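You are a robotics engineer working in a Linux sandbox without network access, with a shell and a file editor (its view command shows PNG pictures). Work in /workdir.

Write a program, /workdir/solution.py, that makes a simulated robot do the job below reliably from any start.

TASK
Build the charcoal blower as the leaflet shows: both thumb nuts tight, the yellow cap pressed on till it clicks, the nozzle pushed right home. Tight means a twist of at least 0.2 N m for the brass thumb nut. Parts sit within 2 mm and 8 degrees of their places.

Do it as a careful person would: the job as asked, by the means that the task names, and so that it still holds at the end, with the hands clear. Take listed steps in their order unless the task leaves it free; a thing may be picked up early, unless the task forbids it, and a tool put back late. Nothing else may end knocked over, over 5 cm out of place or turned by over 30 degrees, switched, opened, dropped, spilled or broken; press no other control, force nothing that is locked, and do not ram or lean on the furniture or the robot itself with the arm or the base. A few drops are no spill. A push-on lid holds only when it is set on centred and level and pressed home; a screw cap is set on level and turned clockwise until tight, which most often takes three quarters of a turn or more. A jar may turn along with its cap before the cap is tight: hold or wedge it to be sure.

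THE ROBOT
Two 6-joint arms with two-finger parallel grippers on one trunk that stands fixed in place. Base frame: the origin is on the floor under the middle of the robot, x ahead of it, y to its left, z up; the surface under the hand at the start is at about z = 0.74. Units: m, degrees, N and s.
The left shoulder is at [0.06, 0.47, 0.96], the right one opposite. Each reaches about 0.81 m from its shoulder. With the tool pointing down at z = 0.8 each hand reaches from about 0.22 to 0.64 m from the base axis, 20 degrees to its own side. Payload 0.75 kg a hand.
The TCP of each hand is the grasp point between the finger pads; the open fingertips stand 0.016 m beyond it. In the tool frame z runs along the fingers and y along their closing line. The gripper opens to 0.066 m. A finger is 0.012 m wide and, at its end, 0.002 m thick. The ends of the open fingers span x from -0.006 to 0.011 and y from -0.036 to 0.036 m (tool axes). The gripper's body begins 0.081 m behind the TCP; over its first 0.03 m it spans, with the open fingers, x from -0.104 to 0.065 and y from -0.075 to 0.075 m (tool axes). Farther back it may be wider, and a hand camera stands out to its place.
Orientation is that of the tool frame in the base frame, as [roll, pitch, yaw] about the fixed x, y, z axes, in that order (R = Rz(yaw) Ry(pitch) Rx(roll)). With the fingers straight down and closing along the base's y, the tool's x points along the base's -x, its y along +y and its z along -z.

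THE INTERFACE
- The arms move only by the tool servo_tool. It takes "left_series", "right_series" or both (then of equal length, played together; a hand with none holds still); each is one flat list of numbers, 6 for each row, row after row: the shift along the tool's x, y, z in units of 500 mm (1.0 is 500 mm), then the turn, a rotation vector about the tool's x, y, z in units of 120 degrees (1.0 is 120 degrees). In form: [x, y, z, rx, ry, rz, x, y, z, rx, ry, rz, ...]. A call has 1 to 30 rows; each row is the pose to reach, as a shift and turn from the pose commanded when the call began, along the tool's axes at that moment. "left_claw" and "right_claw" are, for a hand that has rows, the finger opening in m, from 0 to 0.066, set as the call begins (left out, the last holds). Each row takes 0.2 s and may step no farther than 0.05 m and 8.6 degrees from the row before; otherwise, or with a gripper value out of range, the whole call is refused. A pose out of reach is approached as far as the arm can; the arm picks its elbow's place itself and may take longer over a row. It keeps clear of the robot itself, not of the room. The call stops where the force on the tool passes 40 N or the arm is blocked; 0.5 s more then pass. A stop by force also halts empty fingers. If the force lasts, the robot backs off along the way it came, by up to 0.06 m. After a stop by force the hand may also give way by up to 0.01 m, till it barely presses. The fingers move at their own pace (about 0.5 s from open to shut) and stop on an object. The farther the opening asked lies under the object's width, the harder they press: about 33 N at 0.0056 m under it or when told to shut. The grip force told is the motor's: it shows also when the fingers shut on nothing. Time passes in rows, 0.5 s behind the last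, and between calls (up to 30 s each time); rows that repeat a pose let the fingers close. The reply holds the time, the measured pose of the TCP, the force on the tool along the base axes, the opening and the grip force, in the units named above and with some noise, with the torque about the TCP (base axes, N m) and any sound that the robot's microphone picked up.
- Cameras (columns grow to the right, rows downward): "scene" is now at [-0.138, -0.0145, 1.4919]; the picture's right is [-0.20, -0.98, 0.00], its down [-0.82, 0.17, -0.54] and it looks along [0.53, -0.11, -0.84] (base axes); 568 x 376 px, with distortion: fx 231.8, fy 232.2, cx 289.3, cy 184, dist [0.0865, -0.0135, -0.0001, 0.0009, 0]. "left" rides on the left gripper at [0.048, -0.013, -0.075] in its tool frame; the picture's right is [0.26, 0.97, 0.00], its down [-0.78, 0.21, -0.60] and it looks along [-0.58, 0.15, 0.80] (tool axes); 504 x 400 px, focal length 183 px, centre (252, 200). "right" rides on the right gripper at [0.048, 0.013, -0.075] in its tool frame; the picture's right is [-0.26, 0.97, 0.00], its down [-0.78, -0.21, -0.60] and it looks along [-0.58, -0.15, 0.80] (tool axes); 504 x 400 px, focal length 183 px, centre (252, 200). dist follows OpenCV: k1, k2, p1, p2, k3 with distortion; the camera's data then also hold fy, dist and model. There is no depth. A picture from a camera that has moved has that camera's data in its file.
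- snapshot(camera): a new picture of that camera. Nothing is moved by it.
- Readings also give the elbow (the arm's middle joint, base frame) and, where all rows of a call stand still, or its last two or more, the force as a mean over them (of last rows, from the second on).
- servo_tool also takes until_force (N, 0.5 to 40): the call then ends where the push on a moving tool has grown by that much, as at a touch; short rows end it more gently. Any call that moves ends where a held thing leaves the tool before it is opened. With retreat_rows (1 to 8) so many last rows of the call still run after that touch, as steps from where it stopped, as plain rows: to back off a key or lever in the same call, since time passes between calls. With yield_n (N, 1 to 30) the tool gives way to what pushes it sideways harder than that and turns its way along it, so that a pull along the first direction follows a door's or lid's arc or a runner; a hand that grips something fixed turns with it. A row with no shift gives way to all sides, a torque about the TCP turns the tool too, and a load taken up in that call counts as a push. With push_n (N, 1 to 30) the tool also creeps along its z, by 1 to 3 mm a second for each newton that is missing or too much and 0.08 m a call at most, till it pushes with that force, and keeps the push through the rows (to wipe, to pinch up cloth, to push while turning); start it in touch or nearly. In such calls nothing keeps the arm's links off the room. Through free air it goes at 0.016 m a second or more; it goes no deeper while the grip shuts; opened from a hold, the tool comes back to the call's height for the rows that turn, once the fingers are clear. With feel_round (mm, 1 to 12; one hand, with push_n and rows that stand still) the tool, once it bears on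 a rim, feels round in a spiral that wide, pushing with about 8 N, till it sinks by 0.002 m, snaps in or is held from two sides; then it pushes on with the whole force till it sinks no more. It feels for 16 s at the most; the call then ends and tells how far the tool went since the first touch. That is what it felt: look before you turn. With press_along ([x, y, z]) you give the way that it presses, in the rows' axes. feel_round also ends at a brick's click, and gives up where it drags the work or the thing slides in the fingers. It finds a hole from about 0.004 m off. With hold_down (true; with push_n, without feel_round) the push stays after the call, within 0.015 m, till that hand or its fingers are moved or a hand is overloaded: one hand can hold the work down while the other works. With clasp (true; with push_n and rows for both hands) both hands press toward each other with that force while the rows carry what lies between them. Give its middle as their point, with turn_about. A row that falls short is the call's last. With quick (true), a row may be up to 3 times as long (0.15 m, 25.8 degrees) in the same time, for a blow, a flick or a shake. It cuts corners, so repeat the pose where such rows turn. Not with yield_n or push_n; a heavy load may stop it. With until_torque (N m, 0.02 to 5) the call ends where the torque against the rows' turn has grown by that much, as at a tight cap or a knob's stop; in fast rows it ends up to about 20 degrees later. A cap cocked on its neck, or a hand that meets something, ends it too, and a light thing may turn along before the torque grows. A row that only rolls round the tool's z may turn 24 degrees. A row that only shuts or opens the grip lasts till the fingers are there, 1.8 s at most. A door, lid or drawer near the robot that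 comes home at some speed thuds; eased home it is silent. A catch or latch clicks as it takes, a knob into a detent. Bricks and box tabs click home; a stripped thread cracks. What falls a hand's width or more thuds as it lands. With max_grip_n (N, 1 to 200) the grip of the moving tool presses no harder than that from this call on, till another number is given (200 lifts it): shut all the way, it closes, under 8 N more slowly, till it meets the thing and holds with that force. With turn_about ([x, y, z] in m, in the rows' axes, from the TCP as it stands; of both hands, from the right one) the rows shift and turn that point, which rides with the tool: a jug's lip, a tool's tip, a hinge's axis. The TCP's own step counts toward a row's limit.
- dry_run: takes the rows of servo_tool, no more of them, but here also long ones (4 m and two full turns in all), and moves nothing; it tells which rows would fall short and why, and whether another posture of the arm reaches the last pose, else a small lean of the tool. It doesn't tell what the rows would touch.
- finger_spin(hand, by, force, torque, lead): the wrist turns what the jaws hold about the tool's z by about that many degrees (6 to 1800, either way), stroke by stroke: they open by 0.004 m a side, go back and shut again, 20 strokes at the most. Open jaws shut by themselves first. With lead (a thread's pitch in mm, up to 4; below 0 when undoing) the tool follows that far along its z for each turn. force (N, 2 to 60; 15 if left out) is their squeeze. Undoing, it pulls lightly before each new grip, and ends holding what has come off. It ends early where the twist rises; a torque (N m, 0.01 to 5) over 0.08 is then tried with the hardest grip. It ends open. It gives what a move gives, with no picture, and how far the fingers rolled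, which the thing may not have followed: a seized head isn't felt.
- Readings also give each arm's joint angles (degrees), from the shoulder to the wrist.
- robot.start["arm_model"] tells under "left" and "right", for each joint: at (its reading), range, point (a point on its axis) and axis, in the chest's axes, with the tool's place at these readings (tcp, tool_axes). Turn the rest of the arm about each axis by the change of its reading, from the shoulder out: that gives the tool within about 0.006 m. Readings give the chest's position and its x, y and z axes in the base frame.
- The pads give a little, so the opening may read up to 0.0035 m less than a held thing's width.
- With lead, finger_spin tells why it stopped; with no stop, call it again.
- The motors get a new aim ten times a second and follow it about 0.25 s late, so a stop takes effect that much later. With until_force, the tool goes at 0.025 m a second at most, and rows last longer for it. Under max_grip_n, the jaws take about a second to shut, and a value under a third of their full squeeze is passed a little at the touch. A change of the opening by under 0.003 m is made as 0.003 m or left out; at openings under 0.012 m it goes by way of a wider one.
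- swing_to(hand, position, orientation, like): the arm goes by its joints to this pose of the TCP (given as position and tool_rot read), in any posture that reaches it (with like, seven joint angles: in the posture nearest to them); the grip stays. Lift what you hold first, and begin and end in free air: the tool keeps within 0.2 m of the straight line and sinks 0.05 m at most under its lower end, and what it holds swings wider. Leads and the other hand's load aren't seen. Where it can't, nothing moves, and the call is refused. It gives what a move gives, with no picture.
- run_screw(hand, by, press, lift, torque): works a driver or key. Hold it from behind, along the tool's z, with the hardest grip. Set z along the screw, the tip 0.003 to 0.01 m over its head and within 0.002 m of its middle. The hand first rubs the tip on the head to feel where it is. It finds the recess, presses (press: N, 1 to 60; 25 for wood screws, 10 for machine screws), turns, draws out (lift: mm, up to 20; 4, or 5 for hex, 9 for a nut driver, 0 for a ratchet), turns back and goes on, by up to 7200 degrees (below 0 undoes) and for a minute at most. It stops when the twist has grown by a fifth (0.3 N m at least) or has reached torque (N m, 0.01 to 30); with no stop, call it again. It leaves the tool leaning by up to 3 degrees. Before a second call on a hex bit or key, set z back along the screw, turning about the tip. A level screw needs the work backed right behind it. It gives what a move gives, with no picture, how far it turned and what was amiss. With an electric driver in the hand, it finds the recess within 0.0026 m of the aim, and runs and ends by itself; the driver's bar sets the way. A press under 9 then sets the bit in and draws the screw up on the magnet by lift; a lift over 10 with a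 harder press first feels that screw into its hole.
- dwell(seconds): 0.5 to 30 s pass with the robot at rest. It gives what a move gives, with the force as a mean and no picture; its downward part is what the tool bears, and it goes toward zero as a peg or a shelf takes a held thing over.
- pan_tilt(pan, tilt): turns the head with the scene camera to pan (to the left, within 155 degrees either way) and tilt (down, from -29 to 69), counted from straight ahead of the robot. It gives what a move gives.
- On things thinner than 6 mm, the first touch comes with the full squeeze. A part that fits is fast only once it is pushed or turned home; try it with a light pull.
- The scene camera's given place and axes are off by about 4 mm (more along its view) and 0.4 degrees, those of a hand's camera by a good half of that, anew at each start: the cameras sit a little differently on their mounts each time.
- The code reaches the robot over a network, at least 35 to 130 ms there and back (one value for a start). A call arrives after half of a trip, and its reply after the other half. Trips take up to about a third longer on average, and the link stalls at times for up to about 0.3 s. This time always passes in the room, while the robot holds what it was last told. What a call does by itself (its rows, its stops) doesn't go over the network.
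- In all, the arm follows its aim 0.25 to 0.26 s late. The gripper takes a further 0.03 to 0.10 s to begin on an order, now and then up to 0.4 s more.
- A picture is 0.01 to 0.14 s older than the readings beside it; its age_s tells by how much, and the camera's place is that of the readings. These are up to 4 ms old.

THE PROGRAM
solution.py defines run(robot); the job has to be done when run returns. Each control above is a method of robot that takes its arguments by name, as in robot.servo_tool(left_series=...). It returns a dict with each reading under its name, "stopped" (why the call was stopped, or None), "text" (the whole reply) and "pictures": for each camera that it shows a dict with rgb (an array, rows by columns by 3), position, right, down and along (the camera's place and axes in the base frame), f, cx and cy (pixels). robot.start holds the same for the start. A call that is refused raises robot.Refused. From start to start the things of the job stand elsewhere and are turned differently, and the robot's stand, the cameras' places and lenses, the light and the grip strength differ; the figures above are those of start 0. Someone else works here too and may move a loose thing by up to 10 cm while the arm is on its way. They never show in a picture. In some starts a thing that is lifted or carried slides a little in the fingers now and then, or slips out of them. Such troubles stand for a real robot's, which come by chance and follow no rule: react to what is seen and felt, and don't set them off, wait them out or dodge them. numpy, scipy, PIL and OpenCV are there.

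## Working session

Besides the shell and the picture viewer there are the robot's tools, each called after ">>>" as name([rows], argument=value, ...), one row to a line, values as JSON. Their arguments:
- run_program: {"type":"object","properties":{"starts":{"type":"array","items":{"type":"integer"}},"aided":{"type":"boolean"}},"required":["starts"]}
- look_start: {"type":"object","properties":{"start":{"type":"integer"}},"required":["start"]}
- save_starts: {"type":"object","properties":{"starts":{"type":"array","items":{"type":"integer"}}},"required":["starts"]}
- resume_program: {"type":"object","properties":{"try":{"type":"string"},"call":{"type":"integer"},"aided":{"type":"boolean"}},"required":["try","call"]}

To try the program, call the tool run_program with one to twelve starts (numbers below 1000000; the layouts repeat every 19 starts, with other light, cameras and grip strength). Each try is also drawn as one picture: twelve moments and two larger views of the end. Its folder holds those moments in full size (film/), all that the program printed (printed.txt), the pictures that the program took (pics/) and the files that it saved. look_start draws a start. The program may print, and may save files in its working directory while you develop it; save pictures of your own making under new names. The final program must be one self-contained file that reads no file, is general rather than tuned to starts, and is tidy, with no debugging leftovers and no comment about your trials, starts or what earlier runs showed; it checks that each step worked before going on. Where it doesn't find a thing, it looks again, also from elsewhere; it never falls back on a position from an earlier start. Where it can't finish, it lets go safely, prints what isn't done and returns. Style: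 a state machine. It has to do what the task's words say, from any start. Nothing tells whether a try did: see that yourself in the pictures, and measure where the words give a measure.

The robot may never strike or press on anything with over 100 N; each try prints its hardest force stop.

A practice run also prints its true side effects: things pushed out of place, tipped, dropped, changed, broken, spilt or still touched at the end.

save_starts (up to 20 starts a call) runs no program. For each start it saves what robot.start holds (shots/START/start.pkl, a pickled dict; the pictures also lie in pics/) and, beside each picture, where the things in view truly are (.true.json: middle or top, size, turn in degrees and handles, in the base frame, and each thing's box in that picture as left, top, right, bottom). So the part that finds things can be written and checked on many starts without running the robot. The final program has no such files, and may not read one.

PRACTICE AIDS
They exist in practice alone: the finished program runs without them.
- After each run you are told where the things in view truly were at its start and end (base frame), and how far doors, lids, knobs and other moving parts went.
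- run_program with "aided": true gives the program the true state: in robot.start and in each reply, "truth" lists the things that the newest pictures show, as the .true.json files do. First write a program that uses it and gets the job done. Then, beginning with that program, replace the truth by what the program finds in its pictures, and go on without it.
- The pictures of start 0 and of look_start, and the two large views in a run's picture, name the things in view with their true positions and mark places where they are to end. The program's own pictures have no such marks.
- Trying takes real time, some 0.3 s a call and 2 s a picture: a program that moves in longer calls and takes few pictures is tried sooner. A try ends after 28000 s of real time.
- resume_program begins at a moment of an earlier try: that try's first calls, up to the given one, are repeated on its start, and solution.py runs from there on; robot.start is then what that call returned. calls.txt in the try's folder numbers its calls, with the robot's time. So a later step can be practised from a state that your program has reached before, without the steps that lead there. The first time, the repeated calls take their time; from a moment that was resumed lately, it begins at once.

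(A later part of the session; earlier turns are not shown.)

```bash
cd /workdir; cat src/50_sight.py
```

```text
# ---------------------------------------------------------------- seeing the parts

TABLE = 0.74
TABLE_DEPTH = (0.175, 0.80)
KIT_WIDTH = np.array([-0.53, 0.485])
FRESH = spread(np.array([15, 15, 0.2]), np.array([0.2, 0.2, 4]))
FRESHLY_TIPPED = spread(np.array([15, 15, 0.7]), np.array([2, 2, 7]))
FALLEN = spread(np.array([15, 15, 13]), np.array([12, 12, 18]))
NUDGE = spread(np.array([8, 8, 0]), np.array([0, 0, 7]))
SLIDE = spread(np.array([3, 0, 4]), np.array([0, 6, 0]))
PLAY = spread(np.array([0, 0, 3]), np.array([0, 0, 10]))


class Part(Node):
    """A part of the kit. One that has fallen or gone missing is astray: it may lie in any way."""

    def __init__(self, kind):
        super().__init__()
        self.kind, self.name, self.period, self.bar = kind, kind.name, kind.period, kind.bar
        self.shape, self.tints = kind.make_shape(), [list(TINTS).index(t) for t in kind.tints]
        corners = self.shape.corners
        self.middle = (corners.min(0) + corners.max(0)) / 2
        self.radius = float(np.linalg.norm(corners[:, :2] - self.middle[:2], axis=1).max())
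        self.surface = self.shape.surface()
        self.known, self.astray, self.match, self.hint, self.searches = False, False, None, None, 0

    @property
    def centre(self):
        return apply(self.world, self.middle)

    @property
    def lying(self):
        return self.known and self.parent is None

    @property
    def tipped(self):
        return self.lying and tilt_of(self.world) > 20

    @property
    def tilts(self):
        return (0,) + self.kind.tipped * self.astray

    def resting(self, tilt, spot, facing=0.0):
        """The part's pose when it lies tilted toward one side, counted from the table under a spot of it."""
        axes = turn("z", facing) @ turn("y", tilt) @ turn("z", -facing)
        return pose((*-(axes @ spot)[:2], -(self.shape.corners @ axes[2]).min()), axes)

    def lose(self, easing=0.03):
        """Seek the part anew, and ask a little less of its match."""
        self.known, self.astray, self.bar = False, True, max(self.bar - easing, self.kind.bar - 0.15)

    def footprint(self, place=None):
        return apply(self.world if place is None else place, self.shape.corners)[:, :2]

    def area(self, place, focal):
        """How many pixels the part would cover at this pose if nothing hid it."""
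        seen = apply(place, self.shape.corners)
        flat = seen[:, :2] / np.maximum(seen[:, 2:], 1e-3)
        low, size = flat.min(0), np.ptp(flat, axis=0)
        rays = np.c_[low + size * (np.mgrid[0:20, 0:20].reshape(2, -1).T + 0.5) / 20, np.ones(400)]
        return 1 + (~unhidden(rays * seen[:, 2].max(), [(self.shape, place, 0.0)])).mean() * size.prod() * focal ** 2


class Sight:
    """Keeps track of the parts, and of the arms' errors, by the hands' pictures."""

    def __init__(self, belief, arms):
        self.belief, self.arms = belief, arms
        self.parts = [belief.reset(Part(kind), spread(1, 1)) for kind in KIT]
        self.wood, self.looks, self.width = {}, {arm: 0 for arm in arms}, None

    def look(self, arm, picture):
        """Take in a picture: follow the known parts that it shows and seek those that are lost."""
        view = View(picture)
        view.camera, view.explained = arm.camera, np.zeros(view.rgb.shape[:2], bool)
        view.hands = [(fingers_shape(a.gap), a.tool) for a in self.arms]
        if self.looks[arm] < 3 and arm.gap > OPEN - 0.5 * MM:
            self.find_fingers(view, arm)
        self.looks[arm] += 1
        self.read_colours(view, arm)
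        for part in self.parts:
            part.match = self.follow(view, part) if part.known else None
        self.discover(view)
        for part in self.parts:
            if part.astray and not part.known:
                self.rummage(view, part)
        self.mark_out()
        return view

    def mark_out(self):
        """The kit is laid out round the case. What lies farther off belongs to other work."""
        if self.width is None and self.parts[0].known:
            self.width = self.parts[0].world[1, 3] + KIT_WIDTH
            for part in self.parts:
                part.known = part.known and self.width[0] < part.centre[1] < self.width[1]

    def screens(self, view, part=None):
        into = inverse(view.camera.world)
        screens = [(shape, into @ node.world, 1.2 * MM) for shape, node in view.hands]
        if part is None:
            return screens
        here = part.centre - view.camera.world[:3, 3]
        for other in self.parts:
            there = other.centre - view.camera.world[:3, 3]
            apart = norm(np.cross(here, there)) / norm(here)
            if other.known and other is not part and apart < 1.5 * (part.radius + other.radius) + 20 * MM:
                screens.append((other.shape, into @ other.world, 0.3 * MM))
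        return screens

    def find_fingers(self, view, arm):
        """The fingers' edges tell how the camera sits on its mount."""
        expected = inverse(arm.camera.local)
        doubt = self.belief.doubt(arm.tool, arm.camera) + np.diag(spread(0.4, 0.1) ** 2)
        size = np.sqrt(np.diag(doubt)[:3])
        guesses = [expected @ pose(size * (x, y, z)) for x in (-1, 1) for y in (-1, 1) for z in (-1, 1)]
        shape = fingers_shape(arm.gap)
        best = max((Match(view, shape, [], guess, expected, doubt, (8, 5, 3, 2, 1.5)) for guess in guesses),
                   key=lambda match: match.support)
        if best.support > 0.5:
            self.belief.update(arm.tool, arm.camera, best.step, doubt, best.doubt)

    def read_colours(self, view, arm):
        """Mark where the table may show, and give each pixel the tint that is nearest to it."""
        pixels = np.mgrid[0:view.size[1]:4, 0:view.size[0]:4][::-1].reshape(2, -1).T
        spots = self.on_table(view, pixels)
        free = unhidden(view.rays(pixels), [(s, p, 2.5 * MM) for s, p, _ in self.screens(view)])
        for axis, (low, high) in enumerate((TABLE_DEPTH, KIT_WIDTH if self.width is None else self.width)):
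            free &= (spots[:, axis] > low) & (spots[:, axis] < high)
        coarse = free.reshape(-1, math.ceil(view.size[0] / 4)).astype(np.uint8)
        view.table = cv2.resize(coarse, tuple(view.size), interpolation=cv2.INTER_NEAREST) > 0
        colours = view.colours[view.table][:, :2]
        woody = colours[(np.abs(colours - self.wood.get(arm, (0.16, -0.32))) < (0.13, 0.18)).all(1)]
        if len(woody) > 8000 or arm not in self.wood:
            self.wood[arm] = np.median(woody, 0) if len(woody) else np.array([0.16, -0.32])
        own = (view.colours[..., :2] - self.wood[arm]).astype(np.float32)
        view.tints = np.argmin([(own[..., 0] - a) ** 2 + 0.4 * (own[..., 1] - b) ** 2 for a, b in TINTS.values()], 0)
        light = np.median(view.colours[view.table][:, 2]) if view.table.any() else math.inf
        view.bare = view.table & (view.tints == 0) & (view.colours[..., 2] > light - 0.6)

    @staticmethod
    def on_table(view, pixels, height=0.0):
        camera = view.camera.world
        rays = view.rays(pixels) @ camera[:3, :3].T
        return camera[:3, 3] + rays * (TABLE + height - camera[2, 3]) / np.minimum(rays[..., 2:], -1e-6)

    def fit(self, view, part):
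        """The part's best match within what is doubted of its pose, or None if too little of it shows."""
        expected = inverse(view.camera.world) @ part.world
        middle = apply(expected, part.middle)
        if middle[2] < 0.03 or norm(middle) > 0.6:
            return None
        scale, screens = view.focal / middle[2], self.screens(view, part)
        size, outline = part.radius * scale, Outline(view, part.shape, expected, screens)
        if outline.extent < max(25.0, 1.5 * size):
            return None
        depth = expected[:3, :3].T @ middle * 0.25 / size
        doubt = self.belief.doubt(part, view.camera)
        doubt += np.diag(np.r_[np.ones(3) * 0.2 / scale, np.array([0.4, 0.4, 0.15]) / size] ** 2)
        doubt[:3, :3] += np.outer(depth, depth)
        reaches = (4, 3, 2, 1.5) if size > 25 else (2.5, 2, 1.5)
        best = max((Match(view, part.shape, screens, guess, expected, doubt, reaches)
                    for guess in [expected] + outline.likely_poses(doubt)),
                   key=lambda match: match.support - 0.003 * match.surprise ** 2)
        best.mask = silhouette(view, part.shape, best.place, screens)
        core = cv2.erode(best.mask, np.ones((3, 3))) > 0
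        best.colour = np.isin(view.tints[core], part.tints).sum() / (core.sum() + 1)
        best.share = best.mask.sum() / part.area(best.place, view.focal)
        best.good = best.support > max(0.3, 0.6 - 0.4 * best.colour) and best.surprise < 6
        best.premise = part.local, self.belief.cov.copy()
        return best

    def accept(self, view, part, match):
        part.local, self.belief.cov = match.premise
        self.belief.update(part, view.camera, match.step, match.prior, match.doubt)
        view.explained |= grown(match.mask, 3)
        return match

    def follow(self, view, part):
        """Correct a known part's pose. One that fits badly may have been nudged, have slid, or be gone."""
        match, held = self.fit(view, part), any(part.parent is arm.tool for arm in self.arms)
        if not match:
            return None
        premise = match.premise
        if held or (match.support < 0.6 or not match.good) and match.share > 0.4:
            if held:
                self.belief.loosen(part, SLIDE, axes=inverse(part.local) @ pose(PAD))
            else:
                self.belief.jog(part, NUDGE if part.lying else PLAY)
            moved = self.fit(view, part)
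            if moved.good and moved.support > (max(0.45, match.support + 0.12) if match.good else 0.45):
                match = moved
        if part.lying and match.share > 0.7:
            near = norm(match.place[:3, 3]) < 0.2
            if near and (part.period or part.astray) and part.name != "case":
                match = self.best_turn(view, part, match)
            gone = match.support < 0.35 and view.bare[match.mask > 0].mean() > 0.6
            if gone or near and match.support < part.bar - 0.07:
                part.lose()
        part.local, self.belief.cov = premise
        return self.accept(view, part, match) if match.good and part.known else None

    def best_turn(self, view, part, match):
        """From near by, tell apart the ways of lying that look much the same from afar."""
        for other in self.lay(view, part, apply(view.camera.world @ match.place, part.middle), 4, part.tilts):
            if other.good and other.support > match.support + 0.025:
                match = other
        return match

    def discover(self, view):
        """Give each patch of colour that no part explains to the lost part that fits it best.
        Where that isn't well enough, the patch is only noted as a place to look at."""
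        for tint in sorted({part.tints[0] for part in self.parts if not part.known}):
            lost = [part for part in self.parts if not part.known and part.tints[0] == tint]
            for patch in patches(view, tint, cut_too=any(part.searches for part in lost)):
                trials = []
                for part in (part for part in lost if not part.known):
                    last = part.local
                    trials += self.try_patch(view, part, patch)
                    part.local = last
                if trials:
                    (sure, _), part, match = max(trials, key=first)
                    if sure:
                        self.welcome(view, part, match)
                    elif match.support > part.bar - 0.2:
                        part.hint = view.camera.world @ match.place

    def welcome(self, view, part, match):
        part.known, part.match, part.searches, part.hint = True, self.accept(view, part, match), 0, None

    def try_patch(self, view, part, patch):
        """The ways in which the part explains the patch, as ((sure, merit), part, match)."""
        spot = self.on_table(view, np.argwhere(patch).mean(0)[::-1], part.middle[2] / 2)
        guess = inverse(view.camera.world) @ level(*(spot - part.middle)[:2], TABLE)
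        size = part.radius * view.focal / apply(guess, part.middle)[2]
        laden, trials = any(other.parent is part for other in self.parts), []
        fills = patch.sum() / part.area(guess, view.focal)
        if size < min(6.5, 0.6 * part.radius / MM) or not (0.1 if laden else 0.2) < fills < 2:
            return trials
        reach = round(3 + (0.6 if laden else 0.35) * size)
        for match in self.lay(view, part, spot, reach, part.tilts if size > 10 else (0,)):
            inner, outer = grown(match.mask, 2), grown(match.mask, 4)
            covered = (patch & inner).sum() / patch.sum()
            alone = laden or match.share > 0.75 and (view.tints[outer & ~inner] == 0).mean() > 0.4
            if alone and covered > 0.9 and match.colour > 0.5:
                trials.append(((match.support > part.bar, match.support * covered * (1 + match.colour)), part, match))
        return trials

    def rummage(self, view, part):
        """Seek a part round its last place, where it may lean on the case or lie on top of it."""
        last, centre, case = part.local, part.centre, self.parts[0]
        seen = apply(inverse(view.camera.world), (*centre[:2], TABLE + 0.03))
        if norm(seen) > 0.3 or (np.abs(view.project(seen) - view.centre) > view.centre - 30).any():
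            return
        matches = []
        for x, y, z in itertools.product((-0.04, 0, 0.04), (-0.04, 0, 0.04), (0.012, 0.04, 0.068)):
            part.local = level(centre[0] + x, centre[1] + y, TABLE + z, yaw_of(last)) @ part.resting(0, part.middle)
            if case.known and gap_between(case.footprint(), part.footprint()) < 0.02:
                self.belief.jog(part, FALLEN, keep=0.0)
                matches += filter(None, [self.fit(view, part)])
        for match in sorted(matches, key=lambda match: -match.support * match.colour)[:4]:
            part.local = view.camera.world @ match.place
            self.belief.jog(part, FALLEN / 3, keep=0.0)
            matches += filter(None, [self.fit(view, part)])
        part.local = last
        for match in sorted(matches, key=lambda match: -match.support):
            if match.support > part.bar and self.may_lie(view, part, match):
                return self.welcome(view, part, match)

    def may_lie(self, view, part, match):
        """Whether the match shows enough of the part's colour, above the table and apart from all others."""
        place = view.camera.world @ match.place
        apart = min(norm(apply(place, part.middle) - other.centre) for other in self.parts if other.known)
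        lowest = apply(place, part.shape.corners)[:, 2].min()
        return match.share > 0.6 and match.colour > 0.6 and apart > 0.012 and lowest > TABLE - 5 * MM

    def lay(self, view, part, spot, reach, tilts):
        """Set the part afresh on the table, within reach pixels of a spot and turned in the few ways
        that lay it best on edges. Yields its match for each."""
        into, screens = inverse(view.camera.world), self.screens(view)
        middle = apply(into, (*spot[:2], TABLE + part.middle[2]))
        blur = float(np.clip(round(part.radius * view.focal / middle[2] / 40), 1, 3))
        for tilt in tilts:
            rest, scored = part.resting(tilt, part.middle), []
            for yaw in range(0, 360, 10) if tilt % 180 else range(0, part.period or 1, 3 if part.period < 360 else 5):
                outline = Outline(view, part.shape, into @ level(*spot[:2], TABLE, yaw) @ rest, screens)
                score, shift = outline.best_shift(blur, reach)
                x, y, _ = self.on_table(view, view.project(middle) + shift, part.middle[2])
                scored.append((score, level(x, y, TABLE, yaw) @ rest))
            peaks = [entry for k, entry in enumerate(scored)
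                     if entry[0] >= max(scored[k - 1][0], scored[(k + 1) % len(scored)][0])]
            for _, part.local in sorted(peaks, key=first, reverse=True)[:3]:
                self.belief.jog(part, FRESHLY_TIPPED if tilt % 180 else FRESH, keep=0.0)
                if match := self.fit(view, part):
                    yield match


def grown(mask, pixels):
    return cv2.dilate(mask.astype(np.uint8), np.ones((2 * pixels + 1, 2 * pixels + 1))) > 0


def patches(view, tint, cut_too):
    """The unexplained patches of a tint on the table, the largest first; then, if asked, their pieces between edges."""
    areas = [(view.tints == tint) & view.table]
    if cut_too:
        areas.append(areas[0] & (np.max(view.edge_maps(0), 0) < 0.5))
    for area in areas:
        area = cv2.morphologyEx((area & ~view.explained).astype(np.uint8), cv2.MORPH_OPEN, np.ones((3, 3)))
        count, labels, stats, _ = cv2.connectedComponentsWithStats(area)
        for k in sorted(range(1, count), key=lambda k: -stats[k, cv2.CC_STAT_AREA]):
            patch = (labels == k) & ~view.explained
            rim = grown(patch, 3) & ~patch
            if patch.any() and view.table[rim].mean() > 0.65 and (view.tints[rim] == 0).mean() > 0.1:
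                yield patch
```

```bash
cd /workdir; cat src/60_plan.py src/70_hands.py
```

```text
# ---------------------------------------------------------------- choosing grips and places

APPROACH = 0.07
LEANS = (0, 12, 22, 30, 38, 45, 52)
RIGHTING_LEANS = range(-150, 151, 15)
ANY_WAY = range(0, 360, 15)
ROBOT_FRONT = [(0.155, y, z) for y in np.arange(-0.6, 0.6, 0.02) for z in (0.80, 0.825, 0.85, 0.872)]


def either_way(*facings):
    return [facing + half for facing in facings for half in (0, 180)]


class Handle(NamedTuple):
    """Where a part is gripped, in mm: the spot between the pads, its width, and the ways the hand may face.
    A rough one serves only to move the part on the table."""
    spot: tuple
    width: float
    facings: list
    play: float = 14
    rough: bool = False


HANDLES = {
    "case": [Handle((*polar(57.5, a), 27), 5, either_way(a + 90), 16)
             for a in (35, 55, 75, 95, 115, 168, 178, 188, 262, 275)]
    + [Handle((82.2, y, 22), 7.3, either_way(90), 14, True) for y in (-38, 38)],
    "bush": [Handle((0, 0, 5.3), 16, ANY_WAY)],
    "fan": [Handle((0, 0, 34), 22.8, ANY_WAY)],
    "plate": [Handle((*TALL_AXLE, 8.5), 14, ANY_WAY), Handle((*SHORT_AXLE, 11), 7.9, ANY_WAY, 18, True)],
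    "nut": [Handle((0, 0, 8.5), 25.4, ANY_WAY)],
    "cream gear": [Handle((0, 0, 14), 22.8, ANY_WAY)],
    "red gear": [Handle((0, 0, 14), 16.2, either_way(0, 90)),
                 Handle((0, 0, 14), 16.2, either_way(-25, 25, 65, 115), 22, True)],
    "crank": [Handle((0, 0, 4.8), 31.8, either_way(-20, 0, 20)), Handle((55.2, 0, 20), 18, ANY_WAY, 14, True)],
    "cap": [Handle((0, 0, 7), 22.2, ANY_WAY)],
    "nozzle": [Handle((38, 0, 17), 35, either_way(0), 18)]
    + [Handle((x, 0, 29), 35, either_way(-38, -20, 20, 38), 31, True) for x in (18, 40)],
}


class Grip:
    """One way for an arm to hold a part; tool is the tool's pose in the part's frame."""

    def __init__(self, arm, part, handle, facing, lean):
        self.arm, self.part, self.facing, self.lean = arm, part, facing, lean
        self.spot, self.width = np.array(handle.spot) * MM, handle.width * MM
        self.opening, self.rough = min(OPEN, self.width + handle.play * MM), handle.rough
        self.least, self.round = max(self.width - 5 * MM, self.width / 2), handle.facings is ANY_WAY
        self.tool = pose(self.spot, pointing_down(facing, lean)) @ pose(-PAD)

    def askew(self, place):
        """By how much the hand faces away from straight out from its shoulder."""
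        return wrap(yaw_of(place) + self.facing - heading(apply(place, self.spot) - self.arm.shoulder))

    def turned(self, place, degrees):
        """The part's pose, turned about the gripped spot."""
        return place @ pose(self.spot, turn("z", degrees)) @ pose(-self.spot)


def at_height(tool, height):
    return shifted(tool, (height - tool[2, 3]) * UP)


def backed_off(tool, distance):
    return tool @ pose((0, 0, -distance))


DIRECTIONS = np.array([polar(1, a) for a in range(0, 360, 10)]).T


def gap_between(first, second):
    """The gap between the convex outlines of two sets of points on the table."""
    return float(((second @ DIRECTIONS).min(0) - (first @ DIRECTIONS).max(0)).max())


class Planner:
    PARKING = [(x, y) for x in np.arange(0.27, 0.56, 0.02) for y in np.arange(-0.44, 0.40, 0.02)]

    def __init__(self, arms, parts):
        self.arms, self.parts = arms, parts
        self.span, self.mishaps = (-0.2, 0.2), []

    def obstacles(self, left_out=None):
        """Points on the robot and on all parts that stand in the room, but for one and what is mounted on it."""
        moving = [arm.tool for arm in self.arms] + [left_out]
        return np.vstack([ROBOT_FRONT] + [apply(part.world, part.surface) for part in self.parts
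                                          if part.known and not any(link in moving for link in part.chain())])

    @staticmethod
    def clearance(tool, opening, points):
        local = apply(inverse(tool), points)
        return hand_shape(round(opening, 3)).distance(local[(np.abs(local[:, :2]) < 0.14).all(1)])

    def cost(self, grip, place, points):
        """How awkward the grip is with its part at this place; infinite if it can't be had.
        Poses that have led to a mishap count as more awkward, so that another one gets its turn."""
        tool = place @ grip.tool
        q = grip.arm.joints_for(tool)
        if not within_reach(q, np.array([5, 0.7, 2, 8, 10, 8])) or abs(grip.askew(place)) > 140:
            return math.inf
        if not within_reach(grip.arm.joints_for(backed_off(tool, APPROACH)), 1):
            return math.inf
        own = self.clearance(tool, grip.opening, apply(place, grip.part.surface))
        room = min(self.clearance(backed_off(tool, d), grip.opening, points) for d in (0, APPROACH / 2, APPROACH))
        lowest = apply(tool, hand_shape(grip.opening).corners)[:, 2].min()
        if own < 0 or room < 1 * MM or lowest < TABLE - 1.5 * MM:
            return math.inf
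        strain = (q[3] / 60) ** 2 + (q[5] / 90) ** 2 + max(0, 45 - q[2]) / 6 + max(0, q[1] - 60) / 3
        strain += max(0, abs(grip.askew(place)) - 100) / 10 + max(0, 30 - q[4]) / 6
        for arm, there in self.mishaps:
            apart = twist_between(tool, there)
            strain += 2 * (arm is grip.arm and norm(apart[:3]) < 0.08 and norm(apart[3:]) < 0.35)
        return abs(grip.lean) / 15 + 2 * grip.rough + strain + max(0, 12 - room / MM) / 2

    def grips(self, part, places, leans, rough=True):
        """The grips that can hold the part at one of the places, as (cost, grip, place), the best first."""
        points, handles, rated = self.obstacles(part), HANDLES[part.name], []
        if part.tipped:
            handles, leans = [h._replace(facings=list(h.facings), rough=True) for h in handles], RIGHTING_LEANS
        if part.name == "case":
            points = np.vstack([points] + [apply(places[0] @ inverse(part.world) @ other.world, other.surface)
                                           for other in self.parts if part in other.chain()[1:]])
        for grip in (Grip(arm, part, handle, facing, lean) for arm in self.arms for handle in handles
                     for facing in handle.facings for lean in leans if rough or not handle.rough):
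            cost, place = min(((self.cost(grip, place, points), place) for place in places), key=first)
            if cost < math.inf:
                rated.append((cost, grip, place))
        return sorted(rated, key=first)

    def best_of(self, rated, place, points):
        """Of these grips, the one that also serves best at another place, with the summed cost."""
        best = math.inf, None, None
        for cost, grip, goal in rated:
            if cost < best[0]:
                best = min(best, (cost + self.cost(grip, place, points), grip, goal), key=first)
        return best

    def drawing(self, part, goal):
        """The best grip to slide the part to the goal: one on the side that leads; or None."""
        way = heading(goal[:3, 3] - part.world[:3, 3]) - yaw_of(part.world)
        rated = [(cost + abs(wrap(heading(grip.spot) - way)) / 10, grip, place)
                 for cost, grip, place in self.grips(part, [part.world], LEANS)]
        return self.best_of(rated, goal, self.obstacles(part))[1]

    def parking(self, part, keep_free, onward=None):
        """A grip and a free place for the part, where one of the onward grips can take it; or None.
        A tipped part is set down as upright as the hand can lean, and falls the rest of the way."""
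        points = self.obstacles(part)
        others = [other.footprint() for other in self.parts if other.lying and other is not part]
        across = np.vstack(others + [part.footprint()])[:, 1]
        self.span = min(self.span[0], across.min()), max(self.span[1], across.max())
        takers = {grip.arm for _, grip, _ in onward} if onward else self.arms
        firsts = {arm: (0, arm.held) for arm in self.arms if arm.held}
        for cost, grip, _ in [] if firsts else self.grips(part, [part.world], LEANS):
            firsts.setdefault((grip.arm, grip.lean), (cost, grip))
        offers = []
        for cost, grip in firsts.values():
            start = apply(part.world, grip.spot)[:2]
            for spot in self.PARKING:
                reach = min(norm(spot - arm.shoulder[:2]) for arm in takers)
                if 0.3 < reach < 0.535:
                    worth = cost + 8 * norm(spot - start) + 25 * max(0, reach - 0.49)
                    offers += [(worth + abs(askew) / 40, grip, spot, askew) for askew in (0, -40, 40, -80, 80)]
        best = math.inf, None
        for worth, grip, spot, askew in sorted(offers, key=first):
            if worth > best[0] - 0.5:
                break
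            yaw = heading(spot - grip.arm.shoulder[:2]) + askew - grip.facing
            tilt = grip.lean - np.clip(grip.lean, -35, max(LEANS))
            place = level(*spot, TABLE, yaw) @ part.resting(tilt, grip.spot, grip.facing)
            footprint = part.footprint(place)
            low, high = footprint.min(0), footprint.max(0)
            if low[0] < 0.24 or low[1] < self.span[0] or high[1] > self.span[1]:
                continue
            room = min(gap_between(footprint, other) for other in others + keep_free)
            total = worth + self.cost(grip, place, points) + max(0, 0.04 - room) * 100 if room > 0.02 else math.inf
            if total < best[0] and onward:
                total += (self.best_of(onward, place, points)[0] - onward[0][0]) / 2
            best = min(best, (total, (grip, place)), key=first)
        return best[1]

    def viewpoint(self, spot, distance, aside):
        """An arm, and a free pose from which its hand points at a spot from about this distance; or None."""
        points, arms = self.obstacles(), sorted(self.arms, key=lambda arm: norm(arm.shoulder - spot))
        for more, arm, lean in itertools.product((0, 0.03, 0.07), arms, LEANS):
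            tool = backed_off(pose(spot, pointing_down(heading(spot - arm.shoulder) + aside, lean)), distance + more)
            if within_reach(arm.joints_for(tool), 8) and self.clearance(tool, OPEN, points) > 0.025:
                return arm, tool
        return None

    def passing_height(self, arm, start, end):
        """The lowest height at which the hand, with what it holds, passes from over start to over end."""
        points, shape = self.obstacles(), None
        height = max(start[2, 3], end[2, 3])
        if arm.held:
            shape = Shape().hull(apply(arm.held.part.local, arm.held.part.shape.corners) / MM)
        while height < TABLE + 0.2:
            ends = [at_height(tool, height) for tool in (start, end)]
            count = 2 + round(norm(ends[1][:3, 3] - ends[0][:3, 3]) / 0.02 + norm(twist_between(*ends)[3:]) / 0.3)
            path = [sweep(arm.side, *ends, k / count) for k in range(1, count)]
            if all(self.clearance(tool, arm.gap, points) > 0.015
                   and not (shape and shape.distance(apply(inverse(tool), points)) < 0.015) for tool in path):
                break
            height += 0.015
        return height

# ---------------------------------------------------------------- handling the parts

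class Hands:
    """Looking, taking, carrying and putting down."""

    def __init__(self, robot):
        self.belief = Belief()
        self.rig = Rig(robot, self.belief)
        self.sight = Sight(self.belief, self.rig.arms)
        self.parts = self.sight.parts
        self.planner = Planner(self.rig.arms, self.parts)

    def look(self, arm):
        self.sight.look(arm, self.rig.call("snapshot", camera=arm.side)["pictures"][arm.side])

    def look_at(self, part, place, aside):
        """Look from near by at a place where the part may be."""
        spot = (*apply(place, part.middle)[:2], TABLE + part.middle[2])
        if view := self.planner.viewpoint(np.array(spot), 0.1 + part.middle[2], aside):
            self.travel(*view, claw=OPEN)
            self.look(view[0])

    @staticmethod
    def over_table(arm, inward, reach, height, lean=0.0):
        bearing = -math.copysign(inward, arm.shoulder[1])
        return pose((*(arm.shoulder[:2] + polar(reach, bearing)), TABLE + height), pointing_down(bearing, lean))

    def home(self, arm):
        return self.over_table(arm, 0, 0.28, 0.22)

    def rest(self, arm):
        if norm(arm.pose[:3, 3] - self.home(arm)[:3, 3]) > 0.05:
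            self.travel(arm, self.home(arm), claw=OPEN, alone=False)
            arm.anchor()

    def travel(self, arm, target, claw=None, alone=True):
        """Rise, pass over the parts, and come down to the target."""
        if alone:
            self.rest(self.rig.other(arm))
        here = arm.pose
        height = self.planner.passing_height(arm, here, target)
        arm.go(at_height(here, height), at_height(target, height), target, pace=0.025 if arm.held else 0.045, claw=claw)

    def reach(self, grip):
        """Bring the open fingers round the part, looking again on the way down."""
        arm, part = grip.arm, grip.part
        planned = part.world

        def target():
            yaw = yaw_of(part.world) - yaw_of(planned)
            return grip.turned(part.world, (0 if grip.round else wrap(yaw, part.period or 360)) - yaw) @ grip.tool

        self.travel(arm, backed_off(target(), APPROACH), claw=OPEN)
        self.belief.jog(part, spread(np.array([2, 2, 0]), np.array([0, 0, 3])))
        for distance, claw in ((0.03, grip.opening), (0.0, None)):
            self.look(arm)
            if not part.match:
                part.known = not part.lying and part.known
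                raise Setback(f"the {part.name} doesn't show where it was")
            change = twist_between(planned @ grip.tool, target())
            if norm(change[:3]) > 0.02 or norm(change[3:]) > 0.35:
                raise Setback(f"the {part.name} lies elsewhere")
            if self.planner.clearance(target(), grip.opening, self.planner.obstacles(part)) < -1 * MM:
                raise Setback(f"something lies in the way to the {part.name}")
            arm.go(backed_off(target(), distance + 3 * MM), pace=0.012, claw=claw)
            arm.settle(backed_off(target(), distance), PAD, within=1.0 * MM)
            if norm(twist_between(arm.pose, backed_off(target(), distance))[:3]) > 8 * MM:
                raise Setback(f"the hand doesn't get to the {part.name}")

    def take(self, grip):
        arm, part = grip.arm, grip.part
        self.reach(grip)
        arm.grip(0.0)
        if not grip.least < arm.gap < max(grip.width + 3 * MM, grip.rough * grip.opening):
            part.known = False
            raise Setback(f"the fingers missed the {part.name}")
        arm.held = grip
        self.belief.attach(part, arm.tool)
        part.local = shifted(part.local, (0, -apply(part.local, grip.spot)[1], 0))
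        self.belief.loosen(part, spread(np.array([1.0, 1.0, 0.4]), np.array([1.0, 1.0, 12 if grip.rough else 3])))

    def lift(self, grip):
        self.take(grip)
        grip.arm.go(shifted(grip.arm.pose, 0.015 * UP), pace=0.008)

    @staticmethod
    def tool_for(arm, place):
        """The tool's pose that brings the held part to this place."""
        return place @ inverse(arm.held.part.local)

    def let_go(self, arm):
        """Open the fingers, leave the part on the table under them, and look where it stands."""
        grip, part, arm.held = arm.held, arm.held.part, None
        dropped = arm.gap < grip.least or tilt_of(part.world) > 20
        self.belief.attach(part, None)
        part.local = level(*part.world[:2, 3], TABLE, yaw_of(part.world))
        self.belief.reset(part, spread(np.array([5, 5, 0.2]), np.array([0.2, 0.2, 5])))
        if dropped:
            part.lose(easing=0)
        arm.grip(grip.opening)
        arm.go(backed_off(arm.pose, 0.05), pace=0.015)
        self.look(arm)

    def put_down(self, grip, place):
        arm = grip.arm
        self.travel(arm, shifted(place @ grip.tool, 0.02 * UP))
        self.look(arm)
        if tilt_of(place) < 1:
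            place = grip.turned(place, yaw_of(grip.part.world) - yaw_of(place))
        arm.go(self.tool_for(arm, shifted(place, 4 * MM * UP)), pace=0.012)
        arm.go(self.tool_for(arm, shifted(place, -1.5 * MM * UP)), pace=0.003)
        self.let_go(arm)

    def move(self, grip, place):
        self.lift(grip)
        self.put_down(grip, place)

    def draw(self, grip, place):
        """Slide a part over the table."""
        arm = grip.arm
        self.take(grip)
        start, end = arm.pose, at_height(place @ grip.tool, arm.pose[2, 3])
        with arm.in_touch():
            arm.go(*(moved_by(start, twist_between(start, end) * k / 8) for k in range(1, 9)), pace=0.015)
            for _ in range(4):
                if norm(twist_between(arm.pose, end)[:3]) > 4 * MM:
                    arm.lean_on(end)
        self.let_go(arm)
```

```bash
cd /workdir; cat src/80_job.py
```

```text
# ---------------------------------------------------------------- the job

WORK_PLACE = level(0.31, -0.01, TABLE, 6)
SHAKEN = spread(np.array([1, 1, 0]), np.array([0, 0, 1]))
HOVER, PECK, SEATED = 4 * MM, 8 * MM, 2 * MM
TIGHT, STROKE, ROLL_PAD = 0.2, 250, np.array([1.5, 0.0, 12.0]) * MM
TOUR = ((10, 0.24, 10), (55, 0.28, 10), (55, 0.42, 15), (30, 0.42, 15), (5, 0.40, 15), (10, 0.52, 25), (35, 0.53, 25))


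class Step(NamedTuple):
    """A part goes on its base, to a seat (mm and degrees). Coming along its way, it meets its pin so far (rise)
    before the seat. Some parts are then made fast, by the state named."""
    part: str
    base: str
    seat: tuple
    rise: float
    fasten: str = ""
    way: tuple = (0, 0, 1)
    leans: tuple = (0,)

    def place(self, distance=0.0):
        return level(*np.array(self.seat[:3]) * MM + distance * np.array(self.way), self.seat[3])


STEPS = (Step("bush", "case", (0, 0, 4.8, 0), 54.7 * MM),
         Step("fan", "case", (0, 0, 14.8, -90), 44.7 * MM),
         Step("plate", "case", (0, 0, 40.3, 0), 15.6 * MM),
         Step("nut", "case", (*STUDS[0], 43.8, 0), 12.1 * MM, "screw"),
         Step("nut", "case", (*STUDS[1], 43.8, 0), 12.1 * MM, "screw"),
         Step("cream gear", "plate", (*SHORT_AXLE, 6, -90), 21.7 * MM),
         Step("red gear", "plate", (*TALL_AXLE, 17.6, -90), 32.0 * MM),
         Step("crank", "red gear", (0, 0, 9.2, 0), 11.6 * MM),
         Step("cap", "plate", (*TALL_AXLE, 39.8, 0), 9.8 * MM, "press"),
         Step("nozzle", "case", (-40, -84.8, 2, -90), 25.3 * MM, "push_home", (0, -1, 0), (12, 22, 30)))


class Job(Hands):
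    """The state machine: each state is a method that gives the next state's name."""

    PATIENCE = 80

    def __init__(self, robot):
        super().__init__(robot)
        self.case, self.state = self.named("case")[0], "begin"
        self.done, self.effort, self.misses = 0, 0, 0
        self.grip, self.seat, self.fast, self.idle_twist = None, None, False, 0.1

    def run(self):
        while self.state:
            self.advance()

    def advance(self):
        self.effort += 1
        state = self.state if self.effort <= self.PATIENCE else "finish"
        try:
            self.state = getattr(self, state)()
        except Exception as trouble:
            print(f"Setback in {state}: {trouble}.")
            self.state = None if state == "finish" else "recover"

    # What the step at hand is about

    def named(self, name):
        return [part for part in self.parts if part.name == name]

    @property
    def step(self):
        return STEPS[self.done]

    @property
    def base(self):
        return self.named(self.step.base)[0]

    def wanted(self):
        """The part for this step. Of the nuts, the left one goes first, to the left stud."""
        return max((part for part in self.named(self.step.part) if part.lying), key=lambda p: p.centre[1], default=None)

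    def missing(self):
        """The lost parts that are worth a search now."""
        needed = ["case"] + [self.step.part] * (not self.wanted())
        return [part for part in self.parts if not part.known and (part.name in needed or part.searches < 2)]

    def work_zone(self):
        """The outlines that have to stay free for the case and the nozzle."""
        places, nozzle = (self.case.world, WORK_PLACE), self.named("nozzle")[0]
        final = places[0] if self.case_in_place() else WORK_PLACE
        return [np.vstack([self.case.footprint(place) for place in (places[0], final)]),
                np.vstack([nozzle.footprint(final @ STEPS[-1].place(distance)) for distance in (0, 0.05)])]

    def case_in_place(self):
        miss, leeway = twist_between(WORK_PLACE, self.case.world), 1.7 if self.done else 1.0
        return norm(miss[:2]) < 0.025 * leeway and abs(miss[5]) < math.radians(14) * leeway

    def in_the_way(self):
        spared, zone = (self.case, self.wanted() if self.case_in_place() else None), self.work_zone()
        return [part for part in self.parts if part.lying and part not in spared
                and min(gap_between(outline, part.footprint()) for outline in zone) < 0.015]

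    def blower_shows(self):
        """Whether the last picture showed the case or what the earlier steps have put on it."""
        return any(part.match for part in self.parts if self.case in part.chain() and part is not self.grip.part)

    def goal(self, distance):
        """The tool's pose with the held part so far from its seat. A level way is entered from above."""
        step, arm = self.step, self.grip.arm
        lift = max(0.0, distance - step.rise - HOVER) * (1 - step.way[2])
        place = self.base.world @ shifted(self.seat, distance * np.array(step.way) + lift * UP)
        tool = self.tool_for(arm, place)
        if not self.grip.part.period:
            tool = self.tool_for(arm, place @ level(0, 0, 0, yaw_of(place @ self.grip.tool) - yaw_of(tool)))
        return tool

    def offset(self):
        """How far the part is from its seat: along its way, and off it."""
        offset = (inverse(self.base.world) @ self.grip.part.world)[:3, 3] - self.seat[:3, 3]
        return float(offset @ self.step.way), norm(np.cross(offset, self.step.way))

    def leave(self, distance):
        """Let go of the held part, which now rests on its base so far from its seat."""
        step, part, arm = self.step, self.grip.part, self.grip.arm
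        self.belief.attach(part, self.base)
        turned = wrap(yaw_of(part.local) - step.seat[3], part.period or 360)
        part.local = step.place(distance) @ level(0, 0, 0, turned)
        self.belief.reset(part, spread(0.3 + np.array(step.way) ** 2, np.array([1.0, 1.0, 4])))
        self.belief.loosen(self.case, SHAKEN)
        arm.held, self.fast = None, not step.fasten
        arm.grip(self.grip.opening)

    def park(self, part, onward=None):
        """Move the part to a free place; if it can't be got at, move one of its neighbours instead."""
        plan = self.planner.parking(part, self.work_zone(), onward)
        return self.move(*plan) if plan else self.make_room(part)

    def make_room(self, part):
        around = (part.footprint()[:, None] + 0.05 * DIRECTIONS.T).reshape(-1, 2)
        gaps = [(gap_between(around, other.footprint()), other) for other in self.parts
                if other.lying and other not in (part, self.case)]
        for gap, other in sorted(gaps, key=first):
            if gap < 0.02 and (plan := self.planner.parking(other, self.work_zone() + [around])):
                return self.move(*plan)
        self.effort += self.PATIENCE // 4
        part.known = part is self.case
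        raise Setback(f"the {part.name} can't be got at")

    # States: finding the parts and making room

    def begin(self):
        for arm in self.rig.arms:
            self.sight.look(arm, self.rig.robot.start["pictures"][arm.side])
        for arm in self.rig.arms:
            arm.swing(arm.aim(arm.joints_for(self.home(arm))))
        return "search"

    def take_stock(self):
        if self.done == len(STEPS):
            return "finish"
        if self.grip and self.grip.part.parent is self.base:
            return "check"
        if self.missing():
            return "search"
        if self.in_the_way():
            return "clear_way"
        return "fetch" if self.case_in_place() else "draw_case"

    def search(self):
        """Look over the table, first where the missing parts were, and each time from other places."""
        missing = self.missing()
        rounds = max((part.searches for part in missing), default=0)
        if rounds >= 4:
            return "finish"
        aside, height = ((0, 0.16), (12, 0.135), (-6, 0.19), (6, 0.135))[rounds]
        for part in missing:
            for place in (part.world, part.hint):
                if not part.known and place is not None and place[2, 3] > TABLE / 2:
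                    self.look_at(part, place, 5 * aside)
        last = missing[0].centre if missing else np.zeros(3)
        for arm in sorted(self.rig.arms, key=lambda arm: norm(arm.shoulder - last)):
            views = [self.over_table(arm, inward + aside, reach, height, lean) for inward, reach, lean in TOUR]
            for view in sorted(views, key=lambda view: norm(apply(view, (0, 0, height)) - last)):
                if self.done + self.effort > 2 and not self.missing():
                    return "take_stock"
                self.travel(arm, view, claw=OPEN)
                self.look(arm)
        for part in self.missing():
            part.searches += 1
            part.lose()
        return "take_stock"

    def clear_way(self):
        self.park(min(self.in_the_way(), key=lambda part: part.centre[0]))
        return "take_stock"

    def draw_case(self):
        """Slide the case to where both hands can work on it from straight above."""
        grip = self.planner.drawing(self.case, WORK_PLACE)
        if grip:
            self.draw(grip, WORK_PLACE)
        else:
            self.make_room(self.case)
        return "take_stock"

    # States: mounting a part

    def fetch(self):
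        part, step = self.wanted(), self.step
        if part.tipped:
            self.park(part)
            return "take_stock"
        seats = [self.base.world @ step.place() @ level(0, 0, 0, yaw) for yaw in range(0, 360, part.period or 15)]
        onward = self.planner.grips(part, seats, step.leans, rough=False)
        if not onward:
            return "draw_case"
        _, grip, place = self.planner.best_of(onward, part.world, self.planner.obstacles(part))
        if not grip:
            self.park(part, onward)
            return "take_stock"
        self.grip, self.seat, self.misses = grip, inverse(self.base.world) @ place, 0
        self.lift(grip)
        return "line_up"

    def line_up(self):
        """Hold the part just before its pin, by what the camera sees of both."""
        arm, part, rise = self.grip.arm, self.grip.part, self.step.rise
        self.travel(arm, self.goal(rise + 0.025))
        self.belief.loosen(part, spread(0.5, 1.0))
        self.look(arm)
        if not part.match:
            raise Setback(f"the {part.name} doesn't show in the fingers")
        if not self.blower_shows():
            self.case.known = False
            raise Setback("the case doesn't show where it was")
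        arm.go(self.goal(rise + 2 * HOVER), pace=0.008)
        for looks in range(5):
            self.look(arm)
            if looks > 1 and self.offset()[1] < 0.6 * MM:
                break
            arm.settle(self.goal(rise + HOVER), part.local[:3, 3])
        return "enter"

    def enter(self):
        """Move the part onto its pin; if it lands on the pin's end instead, line it up anew."""
        arm, step = self.grip.arm, self.step
        self.rig.heard = ""
        arm.go(self.goal(step.rise - PECK), pace=0.002)
        self.look(arm)
        if self.offset()[0] > step.rise - 3 * MM:
            arm.go(self.goal(step.rise + HOVER), pace=0.004)
            self.belief.loosen(self.case, SHAKEN)
            self.misses += 1
            if self.misses > 2:
                raise Setback(f"the {step.part} doesn't go on")
            return "line_up"
        if step.fasten in ("screw", "press"):
            self.leave(self.offset()[0])
            return "check"
        return "slide_on"

    def slide_on(self):
        """Move the part on to its seat, a little at a time. Where it sticks, ease it and turn it to and fro."""
        arm, part, seat = self.grip.arm, self.grip.part, self.seat
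        twists = [0.0] + [degrees * 12 * MM / part.radius for degrees in (8, -8, 16, -16)]
        while twists:
            distance = self.offset()[0]
            arm.go(self.goal(max(distance - PECK, -SEATED)), pace=0.003)
            if distance < PECK - SEATED or self.offset()[0] > distance - 3 * MM:
                self.look(arm)
                if self.offset()[0] < 0.75 * SEATED:
                    self.leave(0.0)
                    return "check"
                if self.offset()[0] > distance - 3 * MM:
                    self.seat = seat @ level(0, 0, 0, twists.pop(0))
                    arm.go(self.goal(self.offset()[0] + 1.5 * MM), pace=0.003)
        raise Setback(f"the {part.name} sticks before its seat")

    def check(self):
        """Look at the part on its base, from up to three sides, before making it fast or going on."""
        arm, part, step = self.grip.arm, self.grip.part, self.step
        arm.go(backed_off(arm.pose, 0.05), pace=0.015)
        self.look(arm)
        for aside in (-25, 25):
            if not (part.match and self.blower_shows()):
                axes = pointing_down(heading(part.centre - arm.shoulder) + aside)
                self.travel(arm, pose(part.centre + 0.075 * UP, axes) @ pose((0.015, 0, 0)), claw=OPEN)
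                self.look(arm)
        distance, off = self.offset()
        if not part.match or off > 1.5 * SEATED or distance > (step.rise if step.fasten else SEATED):
            self.belief.attach(part, None)
            part.known = bool(part.match)
            raise Setback(f"the {part.name} isn't in its place")
        if not self.fast or distance > SEATED:
            return step.fasten
        self.done, self.effort, self.grip = self.done + 1, 0, None
        return "take_stock"

    # States: making a part fast

    def regrip_nut(self):
        """Wind the open hand back, centre it on the nut, and shut it."""
        arm, nut = self.grip.arm, self.grip.part

        def target():
            return pose(apply(nut.world, (0, 0, 7.5 * MM)), pointing_down(yaw_of(arm.pose))) @ pose(-ROLL_PAD)

        arm.grip(self.grip.opening)
        if norm(target()[:3, 3] - arm.pose[:3, 3]) > 0.01:
            arm.go(shifted(target(), 0.025 * UP), shifted(target(), 2 * MM * UP), pace=0.012)
        arm.anchor()
        arm.roll(-STROKE / 2 - arm.q[5])
        self.belief.loosen(nut, spread(np.array([0, 0, 0.6]), 0))
        self.belief.loosen(self.case, SHAKEN)
        self.look(arm)
        arm.settle(target(), ROLL_PAD, within=1.0 * MM)
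        arm.grip(0.0)
        if not self.grip.least < arm.gap < self.grip.width + 3 * MM:
            raise Setback("the fingers missed the nut")

    def screw(self):
        """Run the nut down in strokes, till the twist rises over what the wrist needs by itself."""
        arm, running = self.grip.arm, []
        for _ in range(14):
            self.regrip_nut()
            stopped = arm.roll(STROKE, pace=10, until_torque=0.15)
            if stopped or running and arm.twist > self.idle_twist + 0.1:
                return "tighten"
            running.append(arm.twist)
            self.idle_twist = np.median(running + [0.1])
        raise Setback("the nut doesn't run down")

    def tighten(self):
        """Turn the nut on by little steps till it has borne well over the twist asked; grip anew if the pads slip."""
        arm, borne = self.grip.arm, 0.0
        for margin in (1.5, 1.5, 1.3, 1.15):
            self.regrip_nut()
            gap = arm.gap
            for _ in range(20):
                arm.roll(4, pace=2)
                twist = arm.twist - self.idle_twist
                borne = max(borne, twist)
                if twist > 1.75 * TIGHT or arm.gap < gap - 1.5 * MM:
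                    break
            if borne > margin * TIGHT:
                self.fast = True
                arm.grip(self.grip.opening)
                return "check"
        return "screw"

    def clicked(self):
        return "snap" in self.rig.heard or "click" in self.rig.heard

    def press(self):
        """Press on the cap with the shut fingertips, ever harder, till it clicks."""
        arm, cap = self.grip.arm, self.grip.part
        target = pose(apply(cap.world, (0, 0, 15 * MM)), arm.pose[:3, :3]) @ pose(-FINGERTIPS)
        arm.go(shifted(target, 0.02 * UP), claw=0.0, pace=0.012)
        arm.go(shifted(target, HOVER * UP), pace=0.008)
        arm.settle(shifted(target, SEATED * UP), FINGERTIPS, within=1.0 * MM)
        with arm.in_touch():
            for force in range(2, 30, 3):
                arm.push(target, FINGERTIPS, -force * UP)
                if self.clicked():
                    break
        if not self.clicked():
            raise Setback("the cap hasn't clicked")
        cap.local, self.fast = self.step.place(), True
        self.belief.reset(cap, spread(0.3, 1.0))
        arm.go(backed_off(arm.pose, 0.01), claw=OPEN, pace=0.008)
        return "check"

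    def push_home(self):
        """Take the nozzle as it has settled, and push it up against the case."""
        arm, nozzle = self.grip.arm, self.grip.part
        self.reach(self.grip)
        arm.grip(0.0)
        if not self.grip.least < arm.gap < self.grip.width + 3 * MM:
            raise Setback("the fingers missed the nozzle")
        way = self.case.world[:3, :3] @ self.step.way
        with arm.in_touch():
            arm.go(shifted(arm.pose, -way * (max(self.offset()[0], 0) + HOVER)), pace=0.002)
            arm.grip(self.grip.opening)
        self.belief.loosen(self.case, 2 * SHAKEN)
        self.belief.loosen(nozzle, spread(np.array([1.5, 0, 0]), 0))
        self.fast = True
        return "check"

    # States: when something has gone wrong, and at the end

    def recover(self):
        """Free the hand that moved last. What it still holds is set aside; what it has lost is sought."""
        arm = self.rig.moved
        self.planner.mishaps.append((arm, arm.pose))
        grip, mounting = arm.held, arm.held and arm.held is self.grip
        on_pin = mounting and self.offset()[0] < self.step.rise + 2 * HOVER and self.offset()[1] < HOVER
        if not grip:
            arm.grip(arm.gap + 0.012)
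            arm.go(at_height(arm.pose, min(arm.pose[2, 3] + 0.05, TABLE + 0.2)), pace=0.015)
            self.look(arm)
        elif arm.gap > grip.least and grip.part is not self.case:
            if on_pin:
                arm.go(self.goal(self.step.rise + 2 * HOVER), pace=0.004)
            plan = self.planner.parking(grip.part, self.work_zone())
            if not plan:
                return "finish"
            self.put_down(*plan)
        elif on_pin:
            self.leave(0.0)
        else:
            self.let_go(arm)
        return "take_stock"

    def finish(self):
        """Put down what is held, take both hands clear, and tell how far the job has got."""
        for arm in sorted(self.rig.arms, key=lambda arm: arm is not self.rig.moved):
            with contextlib.suppress(Setback):
                if arm.held:
                    self.rig.moved = arm
                    self.recover()
            with contextlib.suppress(Setback):
                if arm.held:
                    self.let_go(arm)
            with contextlib.suppress(Setback):
                self.rest(arm)
        left = [step.part for step in STEPS[self.done:]]
        print(f"Not done: the {', the '.join(left)}." if left else "The blower is built.")
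        return None


def run(robot):
    Job(robot).run()
```

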